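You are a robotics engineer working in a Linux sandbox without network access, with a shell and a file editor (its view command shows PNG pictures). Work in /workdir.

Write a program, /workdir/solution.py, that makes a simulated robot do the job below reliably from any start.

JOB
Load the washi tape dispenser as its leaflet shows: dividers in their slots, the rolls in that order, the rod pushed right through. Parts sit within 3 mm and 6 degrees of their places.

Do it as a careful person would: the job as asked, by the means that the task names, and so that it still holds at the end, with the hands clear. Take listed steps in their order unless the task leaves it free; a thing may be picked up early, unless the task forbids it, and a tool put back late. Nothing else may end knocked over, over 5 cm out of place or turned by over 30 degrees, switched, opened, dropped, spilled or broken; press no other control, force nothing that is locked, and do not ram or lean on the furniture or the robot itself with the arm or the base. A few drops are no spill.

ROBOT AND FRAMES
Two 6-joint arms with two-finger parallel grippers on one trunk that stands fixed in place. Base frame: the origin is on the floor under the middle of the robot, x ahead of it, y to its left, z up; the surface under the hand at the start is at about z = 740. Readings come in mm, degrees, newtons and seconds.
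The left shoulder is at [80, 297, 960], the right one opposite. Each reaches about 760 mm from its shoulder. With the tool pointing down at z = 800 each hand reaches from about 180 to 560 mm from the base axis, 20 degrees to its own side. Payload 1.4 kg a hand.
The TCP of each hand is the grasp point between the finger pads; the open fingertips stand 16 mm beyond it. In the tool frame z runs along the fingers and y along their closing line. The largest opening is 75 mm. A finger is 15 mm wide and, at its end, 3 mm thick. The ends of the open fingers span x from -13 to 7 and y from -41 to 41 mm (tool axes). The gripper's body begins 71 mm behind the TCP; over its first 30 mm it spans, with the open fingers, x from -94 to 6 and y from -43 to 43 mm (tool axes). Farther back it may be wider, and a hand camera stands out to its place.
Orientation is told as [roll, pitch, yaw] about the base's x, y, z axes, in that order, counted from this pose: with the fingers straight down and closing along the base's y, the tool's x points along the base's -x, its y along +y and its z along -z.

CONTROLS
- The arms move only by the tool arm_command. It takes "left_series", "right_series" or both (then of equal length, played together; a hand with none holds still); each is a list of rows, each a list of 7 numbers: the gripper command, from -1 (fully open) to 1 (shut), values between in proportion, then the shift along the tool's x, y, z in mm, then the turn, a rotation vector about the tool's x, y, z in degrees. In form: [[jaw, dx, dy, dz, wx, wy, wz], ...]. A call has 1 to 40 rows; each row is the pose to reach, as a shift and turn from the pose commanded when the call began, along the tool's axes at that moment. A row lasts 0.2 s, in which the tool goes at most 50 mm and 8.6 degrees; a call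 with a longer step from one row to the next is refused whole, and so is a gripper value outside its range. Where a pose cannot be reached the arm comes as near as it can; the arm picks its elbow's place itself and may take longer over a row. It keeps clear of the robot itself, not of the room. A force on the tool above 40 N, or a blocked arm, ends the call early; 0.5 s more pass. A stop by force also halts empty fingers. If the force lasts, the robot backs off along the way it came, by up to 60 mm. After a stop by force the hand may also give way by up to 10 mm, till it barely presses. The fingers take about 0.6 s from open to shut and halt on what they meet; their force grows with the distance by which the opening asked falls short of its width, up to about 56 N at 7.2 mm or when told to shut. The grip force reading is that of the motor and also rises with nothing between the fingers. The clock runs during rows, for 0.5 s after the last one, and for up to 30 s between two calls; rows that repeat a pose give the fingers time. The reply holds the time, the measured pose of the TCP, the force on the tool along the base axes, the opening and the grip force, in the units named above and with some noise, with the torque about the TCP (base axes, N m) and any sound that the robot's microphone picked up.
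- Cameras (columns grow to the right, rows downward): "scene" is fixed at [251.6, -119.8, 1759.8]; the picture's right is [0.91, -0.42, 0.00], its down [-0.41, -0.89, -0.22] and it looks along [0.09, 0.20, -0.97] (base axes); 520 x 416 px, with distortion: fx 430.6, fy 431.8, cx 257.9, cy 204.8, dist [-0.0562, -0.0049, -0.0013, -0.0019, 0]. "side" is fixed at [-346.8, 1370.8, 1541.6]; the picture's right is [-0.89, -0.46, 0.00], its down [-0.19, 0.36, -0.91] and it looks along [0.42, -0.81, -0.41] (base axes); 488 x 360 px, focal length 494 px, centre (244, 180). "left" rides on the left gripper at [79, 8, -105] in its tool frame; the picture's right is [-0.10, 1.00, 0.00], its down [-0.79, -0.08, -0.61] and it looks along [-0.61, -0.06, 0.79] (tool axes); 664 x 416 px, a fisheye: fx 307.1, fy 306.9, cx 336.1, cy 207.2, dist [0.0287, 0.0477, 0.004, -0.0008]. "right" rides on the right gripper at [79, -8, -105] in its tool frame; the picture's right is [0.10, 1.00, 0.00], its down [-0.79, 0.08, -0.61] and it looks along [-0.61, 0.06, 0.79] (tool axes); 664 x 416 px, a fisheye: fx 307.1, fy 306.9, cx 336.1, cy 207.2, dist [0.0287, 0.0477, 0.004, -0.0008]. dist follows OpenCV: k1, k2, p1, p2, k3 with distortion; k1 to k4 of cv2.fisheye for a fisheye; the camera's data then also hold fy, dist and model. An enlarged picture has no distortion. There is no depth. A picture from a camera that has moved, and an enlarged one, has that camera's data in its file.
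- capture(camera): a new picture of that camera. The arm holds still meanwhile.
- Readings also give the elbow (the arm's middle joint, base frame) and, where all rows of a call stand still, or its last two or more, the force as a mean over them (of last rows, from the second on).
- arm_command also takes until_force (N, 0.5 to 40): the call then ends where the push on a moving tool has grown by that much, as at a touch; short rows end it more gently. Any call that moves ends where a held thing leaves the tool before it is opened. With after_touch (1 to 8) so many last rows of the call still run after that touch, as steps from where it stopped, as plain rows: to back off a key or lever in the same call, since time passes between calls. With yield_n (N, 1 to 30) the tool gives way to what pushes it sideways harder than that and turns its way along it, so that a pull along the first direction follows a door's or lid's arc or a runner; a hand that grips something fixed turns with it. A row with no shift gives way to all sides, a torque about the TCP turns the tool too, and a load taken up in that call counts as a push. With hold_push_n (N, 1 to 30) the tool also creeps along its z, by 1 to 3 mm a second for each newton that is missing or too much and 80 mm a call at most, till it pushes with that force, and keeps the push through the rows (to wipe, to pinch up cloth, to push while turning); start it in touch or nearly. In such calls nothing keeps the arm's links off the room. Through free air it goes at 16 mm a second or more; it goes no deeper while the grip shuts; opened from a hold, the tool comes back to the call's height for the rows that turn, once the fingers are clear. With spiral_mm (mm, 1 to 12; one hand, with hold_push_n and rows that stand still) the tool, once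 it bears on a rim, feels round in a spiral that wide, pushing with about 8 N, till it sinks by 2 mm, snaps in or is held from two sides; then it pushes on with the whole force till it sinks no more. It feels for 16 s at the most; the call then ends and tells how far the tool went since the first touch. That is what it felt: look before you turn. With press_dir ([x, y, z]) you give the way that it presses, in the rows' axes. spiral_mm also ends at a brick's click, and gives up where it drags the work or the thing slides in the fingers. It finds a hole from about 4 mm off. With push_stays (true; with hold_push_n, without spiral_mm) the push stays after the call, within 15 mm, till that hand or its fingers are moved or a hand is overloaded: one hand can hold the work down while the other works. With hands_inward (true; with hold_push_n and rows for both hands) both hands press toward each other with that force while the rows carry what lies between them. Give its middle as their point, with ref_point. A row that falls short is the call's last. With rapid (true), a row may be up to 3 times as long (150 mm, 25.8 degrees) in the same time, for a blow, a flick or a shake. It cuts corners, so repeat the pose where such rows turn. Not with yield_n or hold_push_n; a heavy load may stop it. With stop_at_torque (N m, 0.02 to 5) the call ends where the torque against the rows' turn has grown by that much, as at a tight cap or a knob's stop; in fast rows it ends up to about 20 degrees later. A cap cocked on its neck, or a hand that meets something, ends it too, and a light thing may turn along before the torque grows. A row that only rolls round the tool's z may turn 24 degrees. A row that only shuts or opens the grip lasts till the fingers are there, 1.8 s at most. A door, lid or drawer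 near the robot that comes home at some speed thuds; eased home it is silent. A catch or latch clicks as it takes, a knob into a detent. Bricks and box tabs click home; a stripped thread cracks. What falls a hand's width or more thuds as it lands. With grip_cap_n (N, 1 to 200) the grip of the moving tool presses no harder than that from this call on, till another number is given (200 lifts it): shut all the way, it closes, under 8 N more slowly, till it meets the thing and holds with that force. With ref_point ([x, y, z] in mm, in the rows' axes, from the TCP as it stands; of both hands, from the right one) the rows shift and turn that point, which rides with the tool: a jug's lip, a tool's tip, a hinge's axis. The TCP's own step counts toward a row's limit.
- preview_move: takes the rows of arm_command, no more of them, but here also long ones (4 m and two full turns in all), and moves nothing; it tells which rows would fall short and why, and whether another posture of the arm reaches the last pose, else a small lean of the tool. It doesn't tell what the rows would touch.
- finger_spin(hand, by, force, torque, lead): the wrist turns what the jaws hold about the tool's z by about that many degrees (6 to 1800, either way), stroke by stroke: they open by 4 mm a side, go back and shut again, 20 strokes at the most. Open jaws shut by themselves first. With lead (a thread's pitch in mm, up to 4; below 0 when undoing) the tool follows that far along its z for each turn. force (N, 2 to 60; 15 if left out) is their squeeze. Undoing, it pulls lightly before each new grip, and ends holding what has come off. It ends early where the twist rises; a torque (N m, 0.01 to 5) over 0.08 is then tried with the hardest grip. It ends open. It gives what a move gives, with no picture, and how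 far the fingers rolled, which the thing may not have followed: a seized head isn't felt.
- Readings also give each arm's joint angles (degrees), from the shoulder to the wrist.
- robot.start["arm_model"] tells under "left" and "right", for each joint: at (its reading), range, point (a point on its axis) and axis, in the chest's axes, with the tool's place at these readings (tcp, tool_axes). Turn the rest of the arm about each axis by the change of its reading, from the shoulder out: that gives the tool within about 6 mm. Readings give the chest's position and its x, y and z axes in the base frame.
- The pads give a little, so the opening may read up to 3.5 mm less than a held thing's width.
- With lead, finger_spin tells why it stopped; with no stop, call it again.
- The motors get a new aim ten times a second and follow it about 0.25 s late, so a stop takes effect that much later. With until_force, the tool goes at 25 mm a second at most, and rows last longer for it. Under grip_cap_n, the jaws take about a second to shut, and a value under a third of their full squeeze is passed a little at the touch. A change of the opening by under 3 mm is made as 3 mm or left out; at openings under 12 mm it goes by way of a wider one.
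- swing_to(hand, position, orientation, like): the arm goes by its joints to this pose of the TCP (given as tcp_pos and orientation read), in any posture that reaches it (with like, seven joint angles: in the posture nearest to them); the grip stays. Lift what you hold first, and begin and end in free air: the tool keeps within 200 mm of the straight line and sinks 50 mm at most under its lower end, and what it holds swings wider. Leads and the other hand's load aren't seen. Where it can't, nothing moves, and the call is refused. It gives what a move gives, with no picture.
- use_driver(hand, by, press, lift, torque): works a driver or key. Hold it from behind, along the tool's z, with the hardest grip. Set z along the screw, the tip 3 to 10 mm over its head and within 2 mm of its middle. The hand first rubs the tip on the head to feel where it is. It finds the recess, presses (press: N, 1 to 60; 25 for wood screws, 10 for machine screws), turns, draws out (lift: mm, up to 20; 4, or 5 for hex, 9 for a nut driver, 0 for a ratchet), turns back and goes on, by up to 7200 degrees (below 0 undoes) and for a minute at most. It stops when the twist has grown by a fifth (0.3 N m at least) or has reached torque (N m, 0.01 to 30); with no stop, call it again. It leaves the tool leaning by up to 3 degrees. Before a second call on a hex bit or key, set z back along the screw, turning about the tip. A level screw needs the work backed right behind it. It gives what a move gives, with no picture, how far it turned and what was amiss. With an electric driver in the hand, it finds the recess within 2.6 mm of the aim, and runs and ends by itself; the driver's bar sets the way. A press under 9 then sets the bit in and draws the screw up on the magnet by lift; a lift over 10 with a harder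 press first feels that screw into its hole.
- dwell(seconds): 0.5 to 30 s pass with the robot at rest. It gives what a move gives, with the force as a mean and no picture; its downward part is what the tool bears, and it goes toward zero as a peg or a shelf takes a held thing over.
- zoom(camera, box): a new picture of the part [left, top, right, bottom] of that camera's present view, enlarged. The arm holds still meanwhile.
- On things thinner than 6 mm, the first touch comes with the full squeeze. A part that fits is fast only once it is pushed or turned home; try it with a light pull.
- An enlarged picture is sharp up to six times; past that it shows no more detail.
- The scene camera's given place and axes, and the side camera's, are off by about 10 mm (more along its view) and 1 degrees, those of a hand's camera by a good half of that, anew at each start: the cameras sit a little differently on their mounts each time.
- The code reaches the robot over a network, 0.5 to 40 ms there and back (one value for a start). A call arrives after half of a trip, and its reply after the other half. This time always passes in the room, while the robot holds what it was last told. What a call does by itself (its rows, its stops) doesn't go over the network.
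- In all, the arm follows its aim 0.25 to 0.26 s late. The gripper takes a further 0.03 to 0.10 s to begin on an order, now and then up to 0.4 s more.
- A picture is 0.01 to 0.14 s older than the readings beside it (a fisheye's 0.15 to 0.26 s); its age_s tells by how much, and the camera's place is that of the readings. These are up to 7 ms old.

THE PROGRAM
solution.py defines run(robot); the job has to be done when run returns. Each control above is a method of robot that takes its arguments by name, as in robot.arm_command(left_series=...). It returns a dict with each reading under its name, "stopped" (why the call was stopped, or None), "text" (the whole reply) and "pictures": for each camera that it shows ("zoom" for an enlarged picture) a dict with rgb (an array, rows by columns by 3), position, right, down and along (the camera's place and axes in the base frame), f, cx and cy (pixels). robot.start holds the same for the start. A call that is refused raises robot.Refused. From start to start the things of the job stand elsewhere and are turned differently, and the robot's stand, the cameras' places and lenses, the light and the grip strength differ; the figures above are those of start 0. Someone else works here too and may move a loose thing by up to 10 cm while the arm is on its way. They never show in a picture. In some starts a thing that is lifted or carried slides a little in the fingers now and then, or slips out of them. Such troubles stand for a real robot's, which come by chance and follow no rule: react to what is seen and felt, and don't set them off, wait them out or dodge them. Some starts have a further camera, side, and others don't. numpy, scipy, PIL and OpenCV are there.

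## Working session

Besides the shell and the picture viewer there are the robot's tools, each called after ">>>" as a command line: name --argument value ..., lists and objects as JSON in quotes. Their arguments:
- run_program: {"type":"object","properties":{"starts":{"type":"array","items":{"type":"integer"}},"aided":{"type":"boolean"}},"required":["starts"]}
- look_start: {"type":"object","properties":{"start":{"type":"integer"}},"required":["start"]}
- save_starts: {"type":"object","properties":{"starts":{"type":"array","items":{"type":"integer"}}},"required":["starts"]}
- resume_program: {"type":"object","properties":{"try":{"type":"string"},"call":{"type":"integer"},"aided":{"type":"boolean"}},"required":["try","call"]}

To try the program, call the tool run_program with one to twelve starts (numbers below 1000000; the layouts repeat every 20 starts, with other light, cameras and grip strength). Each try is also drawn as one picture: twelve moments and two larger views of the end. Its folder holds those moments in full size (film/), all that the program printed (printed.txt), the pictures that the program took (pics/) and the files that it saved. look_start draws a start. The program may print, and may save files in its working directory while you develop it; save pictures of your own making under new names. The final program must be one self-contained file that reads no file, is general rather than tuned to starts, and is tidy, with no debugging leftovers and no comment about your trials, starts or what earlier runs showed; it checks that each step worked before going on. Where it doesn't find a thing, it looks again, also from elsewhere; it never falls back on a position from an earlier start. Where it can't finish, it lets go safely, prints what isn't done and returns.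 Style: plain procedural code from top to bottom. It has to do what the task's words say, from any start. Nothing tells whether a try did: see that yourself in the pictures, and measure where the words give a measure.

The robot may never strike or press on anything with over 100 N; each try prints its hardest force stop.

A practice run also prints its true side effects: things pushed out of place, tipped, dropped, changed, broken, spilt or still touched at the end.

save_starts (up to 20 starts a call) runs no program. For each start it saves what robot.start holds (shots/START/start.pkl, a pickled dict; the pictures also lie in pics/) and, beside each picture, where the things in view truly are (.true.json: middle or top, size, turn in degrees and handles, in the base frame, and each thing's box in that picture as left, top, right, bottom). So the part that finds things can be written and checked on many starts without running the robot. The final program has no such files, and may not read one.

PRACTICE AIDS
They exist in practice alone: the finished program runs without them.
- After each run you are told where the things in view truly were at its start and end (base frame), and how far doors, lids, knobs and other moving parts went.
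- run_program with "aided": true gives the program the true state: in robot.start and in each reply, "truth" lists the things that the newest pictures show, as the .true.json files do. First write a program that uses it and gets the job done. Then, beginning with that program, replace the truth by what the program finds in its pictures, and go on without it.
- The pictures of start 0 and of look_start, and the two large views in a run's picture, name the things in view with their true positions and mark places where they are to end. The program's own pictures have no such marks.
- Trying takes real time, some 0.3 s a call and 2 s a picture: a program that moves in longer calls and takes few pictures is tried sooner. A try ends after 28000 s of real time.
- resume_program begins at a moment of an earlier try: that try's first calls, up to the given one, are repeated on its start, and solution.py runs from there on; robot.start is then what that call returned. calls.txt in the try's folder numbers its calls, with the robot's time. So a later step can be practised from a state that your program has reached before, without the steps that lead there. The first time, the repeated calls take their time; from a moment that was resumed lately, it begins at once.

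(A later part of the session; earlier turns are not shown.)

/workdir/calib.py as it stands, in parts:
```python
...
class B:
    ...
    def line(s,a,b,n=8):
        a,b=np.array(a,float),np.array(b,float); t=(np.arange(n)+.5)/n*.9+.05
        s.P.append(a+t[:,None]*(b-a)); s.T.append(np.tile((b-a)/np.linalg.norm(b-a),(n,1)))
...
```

View /tmp/m.png

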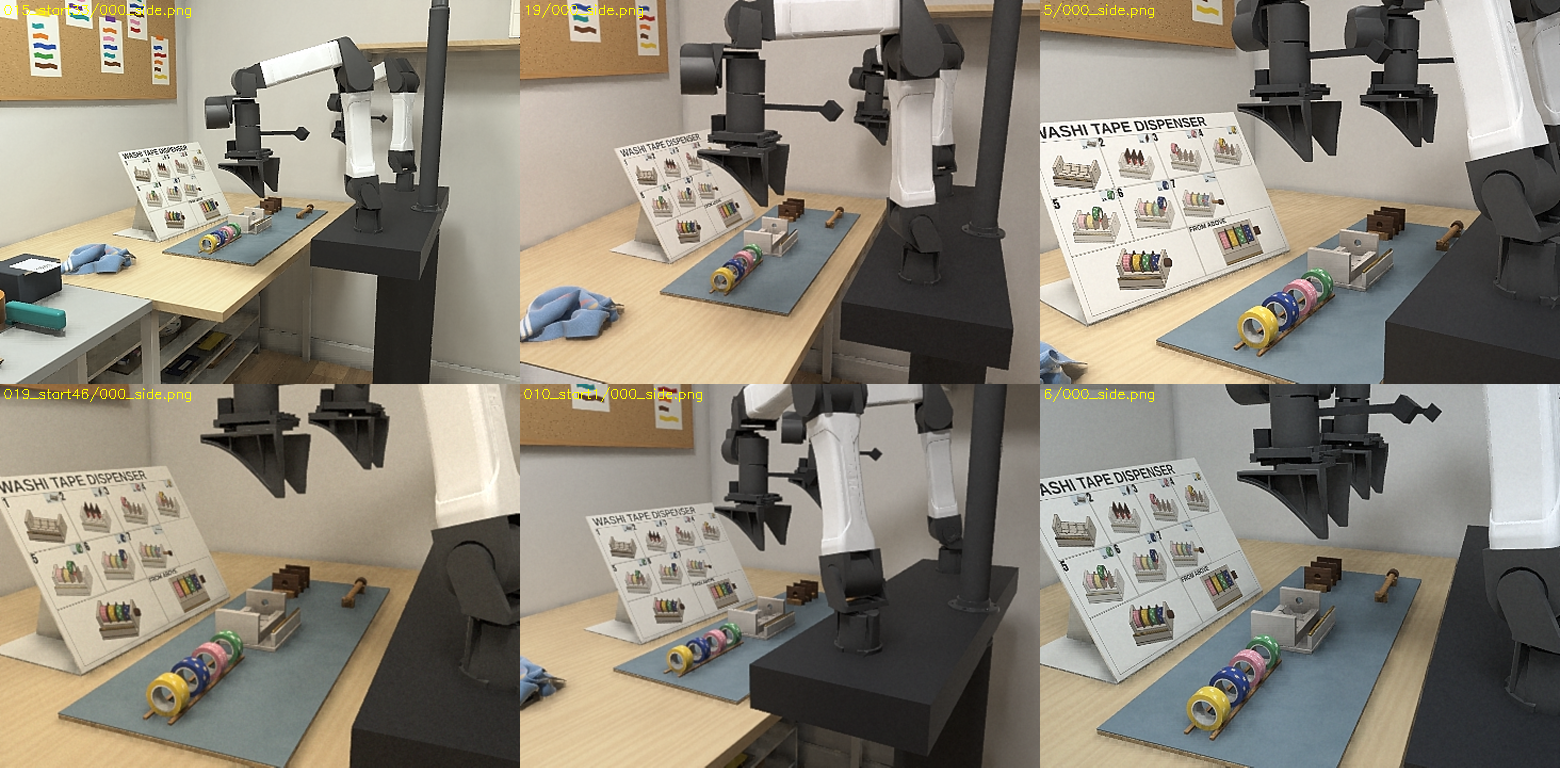

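```bash
cd /workdir; python3 - <<'E'
import cv2,numpy as np
a=cv2.imread('runs/015_start33/pics/000_side.png')[10:90,320:488]; b=cv2.imread('shots/19/pics/000_side.png')[0:80,320:488]
out=[]
for im,(x0,y0) in ((a,(320,10)),(b,(320,0))):
    im=cv2.resize(im,None,fx=6,fy=6,interpolation=cv2.INTER_CUBIC)
    for x in range(320,488,20): cv2.line(im,((x-x0)*6,0),((x-x0)*6,12),(0,0,255),1); cv2.putText(im,str(x),((x-x0)*6,26),0,.45,(0,0,255))
    for y in range(y0,y0+80,10): cv2.line(im,(0,(y-y0)*6),(12,(y-y0)*6),(0,0,255),1); cv2.putText(im,str(y),(14,(y-y0)*6+5),0,.45,(0,0,255))
    out.append(im)
cv2.imwrite('/tmp/m.png',np.vstack(out))
E
cat runs/015_start33/pics/000_side.json; echo; cat shots/19/pics/000_side.json
```

```text
{"position": [-182.8, 1543.6, 1182.9], "right": [-0.9166, -0.3999, 0.0], "down": [-0.0699, 0.1601, -0.9846], "along": [0.3937, -0.9025, -0.1747], "f": 494.5, "cx": 244.0, "cy": 180.0, "age_s": 0.035}
{"position": [4.5, 1162.1, 1224.8], "right": [-0.9434, -0.3316, 0.0], "down": [-0.0839, 0.2387, -0.9675], "along": [0.3208, -0.9127, -0.253], "f": 494.5, "cx": 244.0, "cy": 180.0, "age_s": 0.041}
```

View /tmp/m.png

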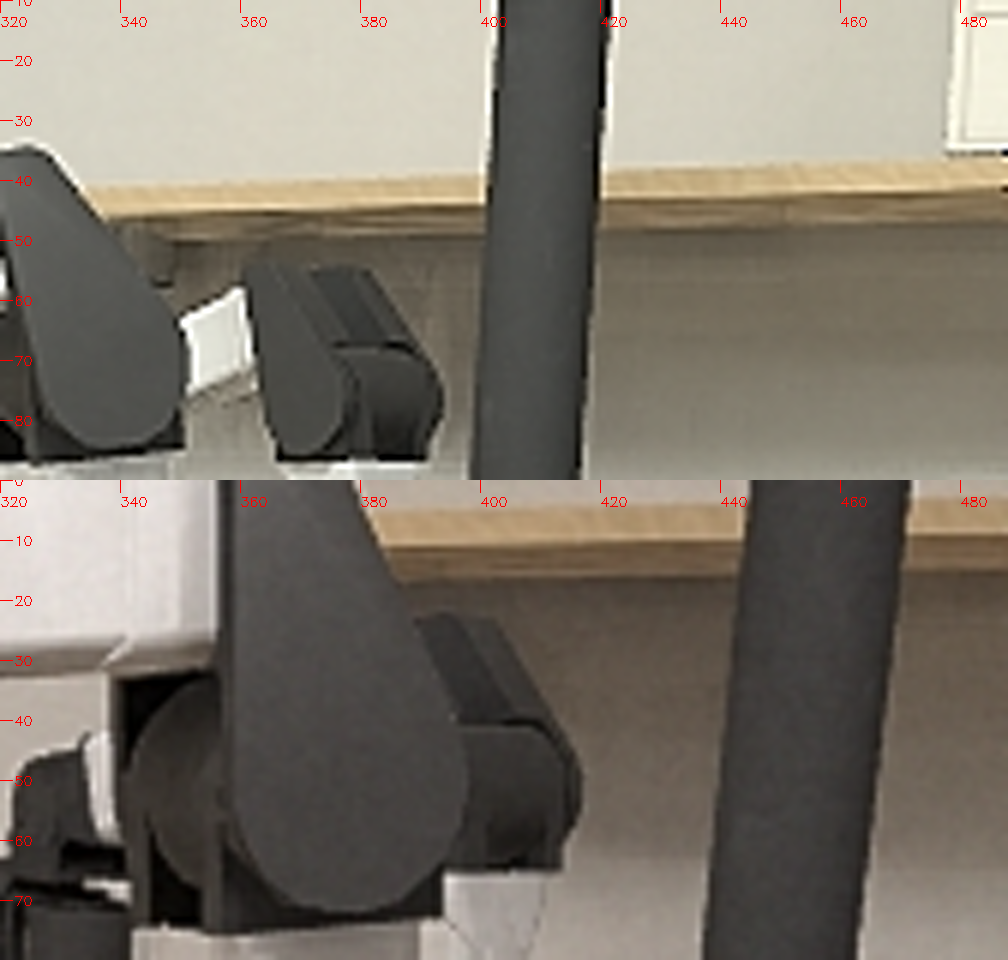

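```bash
cd /workdir && wc -l src/*.py dbg.py && cat src/10_geometry.py src/20_fit.py
```

```text
  212 src/10_geometry.py
  193 src/20_fit.py
  253 src/30_arm.py
  212 src/40_survey.py
  457 src/50_parts.py
   83 src/60_main.py
   37 dbg.py
 1447 total
"""Load the washi tape dispenser: dividers, rolls in the leaflet's order, then the rod.

The arm's readings are too coarse for the fits, so each part is steered by the hand
cameras: edge models of the dispenser, the parts and the fingers are fitted to
enlarged pictures. Lengths are in mm, angles in degrees, poses are 4 x 4 matrices.
"""
import itertools

import cv2
import numpy as np
from numpy.linalg import inv, norm
from scipy.spatial import ConvexHull
from scipy.spatial.transform import Rotation

HANDS = ("left", "right")
OTHER = {"left": "right", "right": "left"}
TOOL_DOWN = np.diag([-1.0, 1.0, -1.0])
BOARD_Z = 748.0

# The dispenser's frame lies on the board under the middle of the trough,
# x away from the cutter, y along the rod towards the blind hole.
PITCH = 28.65
AXIS_Z = 37.4
WALL_Y = 64.9
WALL_TOP = 56.0
SLOT_TOP = 26.0
SLOT_FLOOR = 8.0
ROD_LENGTH = 125.0

# Hue from, hue to, least saturation.
COLOURS = {"pink": (300, 365, 0.15), "yellow": (41, 64, 0.42), "green": (105, 172, 0.2), "blue": (217, 250, 0.36),
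           "wood": (8, 39, 0.28), "board": (175, 217, 0.07), "printed blue": (205, 260, 0.17)}
ROLL_COLOURS = ("blue", "green", "pink", "yellow")


class Trouble(Exception):
    """A step that could not be done."""


# ---------------------------------------------------------------- poses

def rotation(vector):
    return Rotation.from_rotvec(np.array(vector, float), degrees=True).as_matrix()


def rotvec(matrix):
    return Rotation.from_matrix(matrix).as_rotvec(degrees=True)


def frame(place=(0, 0, 0), axes=np.eye(3)):
    pose = np.eye(4)
    pose[:3, :3], pose[:3, 3] = axes, place
    return pose


def step(x=0.0, y=0.0, z=0.0, rx=0.0, ry=0.0, rz=0.0):
    return frame((x, y, z), rotation((rx, ry, rz)))


def twist(pose):
    """Shift and rotation vector of a pose: the inverse of step."""
    return np.r_[pose[:3, 3], rotvec(pose[:3, :3])]


def apply(pose, points):
    return np.asarray(points, float) @ pose[:3, :3].T + pose[:3, 3]


def shifted(pose, shift):
    return frame(pose[:3, 3] + shift, pose[:3, :3])


def gap(goal, pose):
    """Shift and turn from a pose to a goal, along the base axes."""
    return np.r_[goal[:3, 3] - pose[:3, 3], rotvec(goal[:3, :3] @ pose[:3, :3].T)]


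def displaced(pose, change):
    """The pose after a shift and turn along the base axes: the inverse of gap."""
    return frame(pose[:3, 3] + change[:3], rotation(change[3:]) @ pose[:3, :3])


def tool_axes(yaw=0.0, lean_x=0.0, lean_y=0.0):
    """Fingers down, turned by yaw, then leaning to point towards +y and +x."""
    return rotation((0, -lean_x, 0)) @ rotation((lean_y, 0, 0)) @ rotation((0, 0, yaw)) @ TOOL_DOWN


# ---------------------------------------------------------------- edge models

def new_shape():
    """Edge points with their directions, convex solids with their corners, and turned profiles of (radius, y)."""
    return {"points": np.zeros((0, 3)), "ways": np.zeros((0, 3)), "solids": [], "corners": [], "profiles": []}


def line_points(a, b, spacing):
    a, b = np.array(a, float), np.array(b, float)
    length = norm(b - a)
    count = max(2, int(length / spacing))
    along = np.linspace(0.9, length - 0.9, count) / length
    return a + along[:, None] * (b - a), np.tile((b - a) / length, (count, 1))


def add_edges(shape, points, ways):
    shape["points"] = np.vstack([shape["points"], points])
    shape["ways"] = np.vstack([shape["ways"], ways])


def add_path(shape, corners, spacing=2.5):
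    for a, b in zip(corners, corners[1:]):
        add_edges(shape, *line_points(a, b, spacing))


def add_solid(shape, corners):
    planes = np.unique(ConvexHull(np.array(corners, float)).equations.round(4), axis=0)
    shape["solids"].append(planes + [0, 0, 0, 0.3])
    shape["corners"].extend(corners)


def box_corners(xs, ys, zs):
    return [(x, y, z) for x in xs for y in ys for z in zs]


def add_box(shape, xs, ys, zs, spacing=2.5, underside=True):
    for x, y in zip(np.repeat(xs, 2), np.tile(ys, 2)):
        add_path(shape, [(x, y, zs[0]), (x, y, zs[1])], spacing)
    for z in zs if underside else zs[1:]:
        add_path(shape, [(xs[i], ys[j], z) for i, j in ((0, 0), (0, 1), (1, 1), (1, 0), (0, 0))], spacing)
    add_solid(shape, box_corners(xs, ys, zs))


def circle(radius, y, count, z=0.0):
    angles = np.arange(count) * 2 * np.pi / count
    return np.c_[radius * np.cos(angles), np.full(count, y), z + radius * np.sin(angles)]


def add_ring(shape, radius, y, count, z=0.0):
    add_edges(shape, circle(radius, y, count, z), np.cross(circle(1.0, 0.0, count), (0, 1, 0)))


def add_turned(shape, profile):
    shape["profiles"].append(np.array(profile, float))
    add_solid(shape, np.vstack([circle(radius, y, 16) for radius, y in profile]))


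def dispenser_shape():
    shape = new_shape()
    add_box(shape, (-63.8, 35.7), (-64.8, 64.8), (0, 7.2), 4)
    add_box(shape, (-62.7, -55.9), (-62.6, 62.6), (7.2, 29.9), 4, False)
    add_box(shape, (-61.1, -57.4), (-62.6, 62.6), (29.9, 34), 4, False)
    add_solid(shape, box_corners((-12, 12), (-55, 55), (0, 14.1)))
    profile = [(0, 14.15), (10.1, 14.15), (22, SLOT_TOP), (28.35, SLOT_TOP)]
    beds = np.array([-55, -PITCH - 2.35, 2.35 - PITCH, -2.35, 2.35, PITCH - 2.35, PITCH + 2.35, 55]).reshape(4, 2)
    for side in (-1, 1):
        add_box(shape, (-35.7, 35.7), (side * 55.1, side * 64.8), (7.2, 55.75), 2.5, False)
        add_solid(shape, box_corners((side * 28.35, side * 35.7), (-55, 55), (0, SLOT_TOP)))
        add_path(shape, [(side * 35.7, y, SLOT_TOP) for y in (-55, 55)], 4)
        for bed in beds:
            add_solid(shape, [(side * x, y, h) for x, z in profile[1:] for h in (0, z) for y in bed])
            for x, z in profile[1:3]:
                add_path(shape, [(side * x, y, z) for y in bed], 5)
        for y in beds.ravel()[1:-1]:
            add_path(shape, [(side * x, y, z) for x, z in profile])
    for y in (-64.8, -55.1, 55.1):
        add_ring(shape, 6.4, y, 20, AXIS_Z)
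    return shape


def divider_shape():
    """The frame lies in the middle of the lower edge; the hole is nearer to the top."""
    shape = new_shape()
    add_box(shape, (-27.85, 27.85), (-1.88, 1.88), (0.15, 47.85), 1.3)
    for y in (-1.9, 1.9):
        add_ring(shape, 6.9, y, 24, 29.1)
    return shape


def roll_shape():
    shape = new_shape()
    add_turned(shape, [(23, -10), (23, 10)])
    for y in (-10, 10):
        add_ring(shape, 23, y, 80)
        add_ring(shape, 16.5, y, 30)
    return shape


def rod_shape():
    """The frame lies where the shaft leaves the knob, y towards the tip."""
    shape = new_shape()
    add_turned(shape, [(0, -20), (10, -20), (11.41, -19.41), (12, -18), (12, -2), (11.41, -0.59), (10, 0), (0, 0)])
    add_turned(shape, [(6, 0), (6, 122), (4, 125), (0, 125)])
    add_ring(shape, 6, 0.1, 12)
    return shape


def hand_shape(width):
    """The fingers' outline as their own camera sees it, and the gripper's bulk."""
    shape = new_shape()
    for side in (-1, 1):
        outline = [(-63.2, 2.5, -50), (-8.3, 0, 16), (6, 0, 16), (6, 2.8, 16), (6, 7.45, -11.4), (6, 17.1, -35)]
        outline = [(x, side * (width / 2 + y), z) for x, y, z in outline]
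        add_path(shape, outline, 1.5)
        for near, far in (((17, -9, 4), (-12, -33, 8.5)), ((-12, -33, 8.5), (-71, -82, 33))):
            add_solid(shape, [(x, side * (width / 2 + y), z) for z, back, thick in (near, far)
                              for x in (7, back) for y in (-0.8, thick)])
    add_solid(shape, box_corners((-94, 8), (-55, 55), (-110, -65)))
    add_solid(shape, box_corners((-76, -12), (-32, 32), (-200, -110)))
    return shape


DISPENSER, DIVIDER, ROLL, ROD = dispenser_shape(), divider_shape(), roll_shape(), rod_shape()


# ---------------------------------------------------------------- fitting models to pictures

def camera_pose(picture):
    axes = np.column_stack([picture["right"], picture["down"], picture["along"]])
    return frame(picture["position"], Rotation.from_matrix(axes).as_matrix())


def project(lens, points):
    """Pixels of points given in the camera's frame; enlarged pictures have no distortion."""
    flat = points[..., :2] / np.maximum(points[..., 2:], 1.0)
    if lens.get("model") == "fisheye":
        radius = np.maximum(norm(flat, axis=-1, keepdims=True), 1e-9)
        angle = np.arctan(radius)
        flat = flat / radius * angle * (1 + sum(k * angle ** (2 * i + 2) for i, k in enumerate(lens["dist"])))
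    return flat * (lens["f"], lens.get("fy", lens["f"])) + (lens["cx"], lens["cy"])


def make_view(picture, pose):
    """A picture prepared for edge fitting, taken by a camera at the given pose."""
    image = cv2.GaussianBlur(16 * np.sqrt(picture["rgb"].astype(np.float32) + 4), (0, 0), 0.9)
    grain = np.median(norm(cv2.Sobel(image, -1, 1, 0), axis=2)) / 8
    small = cv2.resize(image, None, fx=0.5, fy=0.5, interpolation=cv2.INTER_AREA)
    gx, gy = cv2.Sobel(small, -1, 1, 0) / 8, cv2.Sobel(small, -1, 0, 1) / 8
    angles = np.arange(8) * np.pi / 8
    slopes = [norm(gx * np.cos(a) + gy * np.sin(a), axis=2).astype(np.float32) for a in angles]
    maps = []
    for k in range(8):
        edge = np.clip((slopes[k] - 2.5 * slopes[k - 4] - grain) / 9, 0, 1).astype(np.float32)
        maps.append(cv2.GaussianBlur(cv2.dilate(edge, np.ones((2, 2))), (0, 0), 1.0)[::2, ::2])
    return {"lens": picture, "pose": pose, "image": image, "least": max(1.6, 3 * grain), "maps": np.array(maps)}


def hidden(shape, pose, eye, points):
    """Which points lie behind or within the shape's solids, seen from the eye."""
    eye, points = apply(inv(pose), eye), apply(inv(pose), points)
    covered = np.zeros(len(points), bool)
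    for planes in shape["solids"]:
        rate = (points - eye) @ planes[:, :3].T
        rate[rate == 0] = 1e-12
        cross = -(planes[:, :3] @ eye + planes[:, 3]) / rate
        covered |= np.where(rate < 0, cross, 0).max(1) < np.where(rate > 0, cross, 1).min(1).clip(max=1)
    return covered


def outline_of(profile, eye):
    """Points and directions of a turned profile's outline, seen from the eye: its flanks and its rims."""
    pieces, reach = [], np.hypot(eye[0], eye[2])
    for (radius, y0), (other, y1) in zip(profile, profile[1:]):
        if radius == other < reach:
            for angle in np.arctan2(eye[2], eye[0]) + np.array([-1, 1]) * np.arccos(radius / reach):
                pieces.append(line_points(*[(radius * np.cos(angle), y, radius * np.sin(angle)) for y in (y0, y1)], 1.5))
    radial, slopes = circle(1.0, 0.0, 64), np.diff(profile, axis=0)
    for k, (radius, y) in enumerate(profile[1:-1]):
        before, after = (dy * (radial @ eye - radius) > dr * (eye[1] - y) for dr, dy in slopes[k:k + 2])
        pieces.append((circle(radius, y, 64)[before != after], np.cross(radial, (0, 1, 0))[before != after]))
    return pieces


def visible_edges(view, shape, pose, screens):
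    """The shape's edge points, with their directions, that the view should show."""
    eye = view["pose"][:3, 3]
    pieces = [(shape["points"], shape["ways"])]
    for profile in shape["profiles"]:
        pieces += outline_of(profile, apply(inv(pose), eye))
    points, ways = map(np.vstack, zip(*pieces))
    placed = apply(pose, points)
    seen = ~hidden(shape, pose, eye, placed) if shape.get("opaque", True) else np.ones(len(points), bool)
    for other, other_pose in screens:
        seen &= ~hidden(other, other_pose, eye, placed)
    local = apply(inv(view["pose"]), placed)
    pixels = project(view["lens"], local)
    seen &= (local[:, 2] > 20) & (pixels > 4).all(1) & (pixels < np.array(view["image"].shape[1::-1]) - 5).all(1)
    return points[seen], ways[seen]


def edge_pixels(view, pose, points, ways):
    """Pixels of edge points and the edges' normals in the picture."""
    to_camera = inv(view["pose"]) @ pose
    pixels = project(view["lens"], apply(to_camera, points))
    along = project(view["lens"], apply(to_camera, points + 0.1 * ways)) - pixels
    return pixels, along[:, ::-1] * (1, -1) / np.maximum(norm(along, axis=1, keepdims=True), 1e-9)


def nearest_edges(view, pixels, normals, reach):
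    """How far along each normal the likeliest edge lies, and how strong it is (0 to 1)."""
    offsets = np.arange(-int(reach) - 3, int(reach) + 4, dtype=float)
    lines = []
    for aside in (-2, 0, 2):
        at = pixels[:, None] + offsets[:, None] * normals[:, None] + aside * normals[:, None, ::-1] * (1, -1)
        lines.append(cv2.remap(view["image"], at.astype(np.float32), None, cv2.INTER_LINEAR,
                               borderMode=cv2.BORDER_REPLICATE))
    profile = sum(lines) / 3
    slope = norm(profile[:, 2:] - profile[:, :-2], axis=2) / 2
    slope -= 0.5 * norm(lines[2] - lines[0], axis=2)[:, 1:-1] / 4
    before, here, after = slope[:, :-2], slope[:, 1:-1], slope[:, 2:]
    places = offsets[2:-2] + np.clip((after - before) / (2 * (2 * here - before - after) + 1e-6), -0.5, 0.5)
    strength = np.where((here > before) & (here >= after) & (here > view["least"]), np.sqrt(np.clip(here / 14, 0, 1)), 0)
    best = (strength * np.exp(-(places / reach) ** 2)).argmax(1)
    rows = np.arange(len(best))
    return places[rows, best], strength[rows, best]


def relative_poses(sightings):
    return [inv(view["pose"]) @ pose for view, _, pose, _ in sightings]


def adjust(scene, state, spread, ties=lambda state: np.zeros(1)):
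    """Draw models onto the nearest edges in the pictures.

    scene(state) lists the sightings as (view, shape, pose, screens). The state is
    expected within spread of zero, and ties(state) is to be zero as well.
    Gives the state, and each sighting's met and shown edges.
    """
    weights = 1 / np.array(spread, float) ** 2
    here = relative_poses(scene(state))
    nudges = 0.01 * np.eye(len(state))
    nudged = [relative_poses(scene(state + nudge)) for nudge in nudges]
    follows = [np.transpose([twist(inv(pose) @ moved[k]) / 0.01 for moved in nudged]) for k, pose in enumerate(here)]
    strain = np.array([(ties(state + nudge) - ties(state)) / 0.01 for nudge in nudges])
    for reach in (10, 7, 5, 3, 2):
        matches = {}
        for k, (view, shape, pose, screens) in enumerate(scene(state)):
            points, ways = visible_edges(view, shape, pose, screens)
            if len(points) >= 12:
                pixels, normals = edge_pixels(view, pose, points, ways)
                offset, strength = nearest_edges(view, pixels, normals, reach)
                matches[k] = (view["lens"], points, normals, pixels + offset[:, None] * normals, strength)
        for _ in range(3):
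            stiffness, pull = np.diag(weights) + strain @ strain.T, -weights * state - strain @ ties(state)
            to_camera, counts = relative_poses(scene(state)), np.zeros((len(here), 2))
            for k, (lens, points, normals, found, strength) in matches.items():
                local = apply(to_camera[k], points)
                miss = ((found - project(lens, local)) * normals).sum(1)
                slope = np.c_[normals, -(normals * local[:, :2]).sum(1) / local[:, 2]]
                slope = slope * lens["f"] / local[:, 2:] @ to_camera[k][:3, :3]
                jacobian = np.c_[slope, np.radians(np.cross(points, slope))] @ follows[k]
                trust = 0.3 * strength / (1 + (miss / (0.4 * reach)) ** 2) ** 2
                stiffness += jacobian.T @ (trust[:, None] * jacobian)
                pull += jacobian.T @ (trust * miss)
                counts[k] = (strength * np.exp(-(miss / 1.5) ** 2)).sum(), len(points)
            state = state + np.linalg.solve(stiffness, pull)
    return state, counts


def share_of(counts):
    met, shown = np.sum(counts, axis=0)
    return met / (shown + 15)


def refine(views, shape, pose, guess, spread, screens):
    """Fit one model, starting at a pose. Gives its pose and the share of its edges that are met."""
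    state, counts = adjust(lambda state: [(view, shape, guess @ step(*state), screens) for view in views],
                           twist(inv(guess) @ pose), spread)
    return guess @ step(*state), share_of(counts)


def best_shift(view, shape, pose, screens, span):
    """Slide the model across the picture by up to span mm. Gives the match and the pose."""
    points, ways = visible_edges(view, shape, pose, screens)
    if len(points) < 12:
        return 0.0, pose
    thin = len(points) // 250 + 1
    points, ways = points[::thin], ways[::thin]
    pixels, normals = edge_pixels(view, pose, points, ways)
    sight = apply(inv(view["pose"]) @ pose, points).mean(0)
    cell = 4 * sight[2] / view["lens"]["f"]
    cells = int(min(60, np.ceil(span / cell)))
    maps = np.pad(view["maps"], ((0, 0), (cells, cells + 1), (cells, cells + 1)))
    bins = np.round(np.arctan2(normals[:, 1], normals[:, 0]) * 8 / np.pi).astype(int) % 8
    total = np.zeros((2 * cells + 1, 2 * cells + 1), np.float32)
    for k, (u, v) in zip(bins, np.round(pixels / 4).astype(int)):
        total += maps[k, v:v + 2 * cells + 1, u:u + 2 * cells + 1]
    v, u = np.unravel_index(total.argmax(), total.shape)
    aim = sight + cell * np.array([u - cells, v - cells, 0])
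    swing = step(0, 0, 0, *np.degrees(np.cross(sight, aim) / norm(sight) / norm(aim)))
    return total.max() / (len(points) + 15 / thin), view["pose"] @ swing @ inv(view["pose"]) @ pose


def locate(views, shape, guess, spread, screens, trials, span, keep=4):
    """Slide each trial pose over the first view, refine the best ones, and give the winner."""
    slid = sorted((best_shift(views[0], shape, trial, screens, span) for trial in trials), key=lambda s: -s[0])
    starts = [guess] + [pose for _, pose in slid[:keep]]
    return max((refine(views, shape, pose, guess, spread, screens) for pose in starts), key=lambda fit: fit[1])


def swings(view, pose, turns, scales):
    """Trial poses: turned about the line of sight and moved along it."""
    eye = view["pose"][:3, 3]
    sight = pose[:3, 3] - eye
    return [frame(eye + scale * sight, rotation(turn * sight / norm(sight)) @ pose[:3, :3])
            for turn in turns for scale in scales]
```

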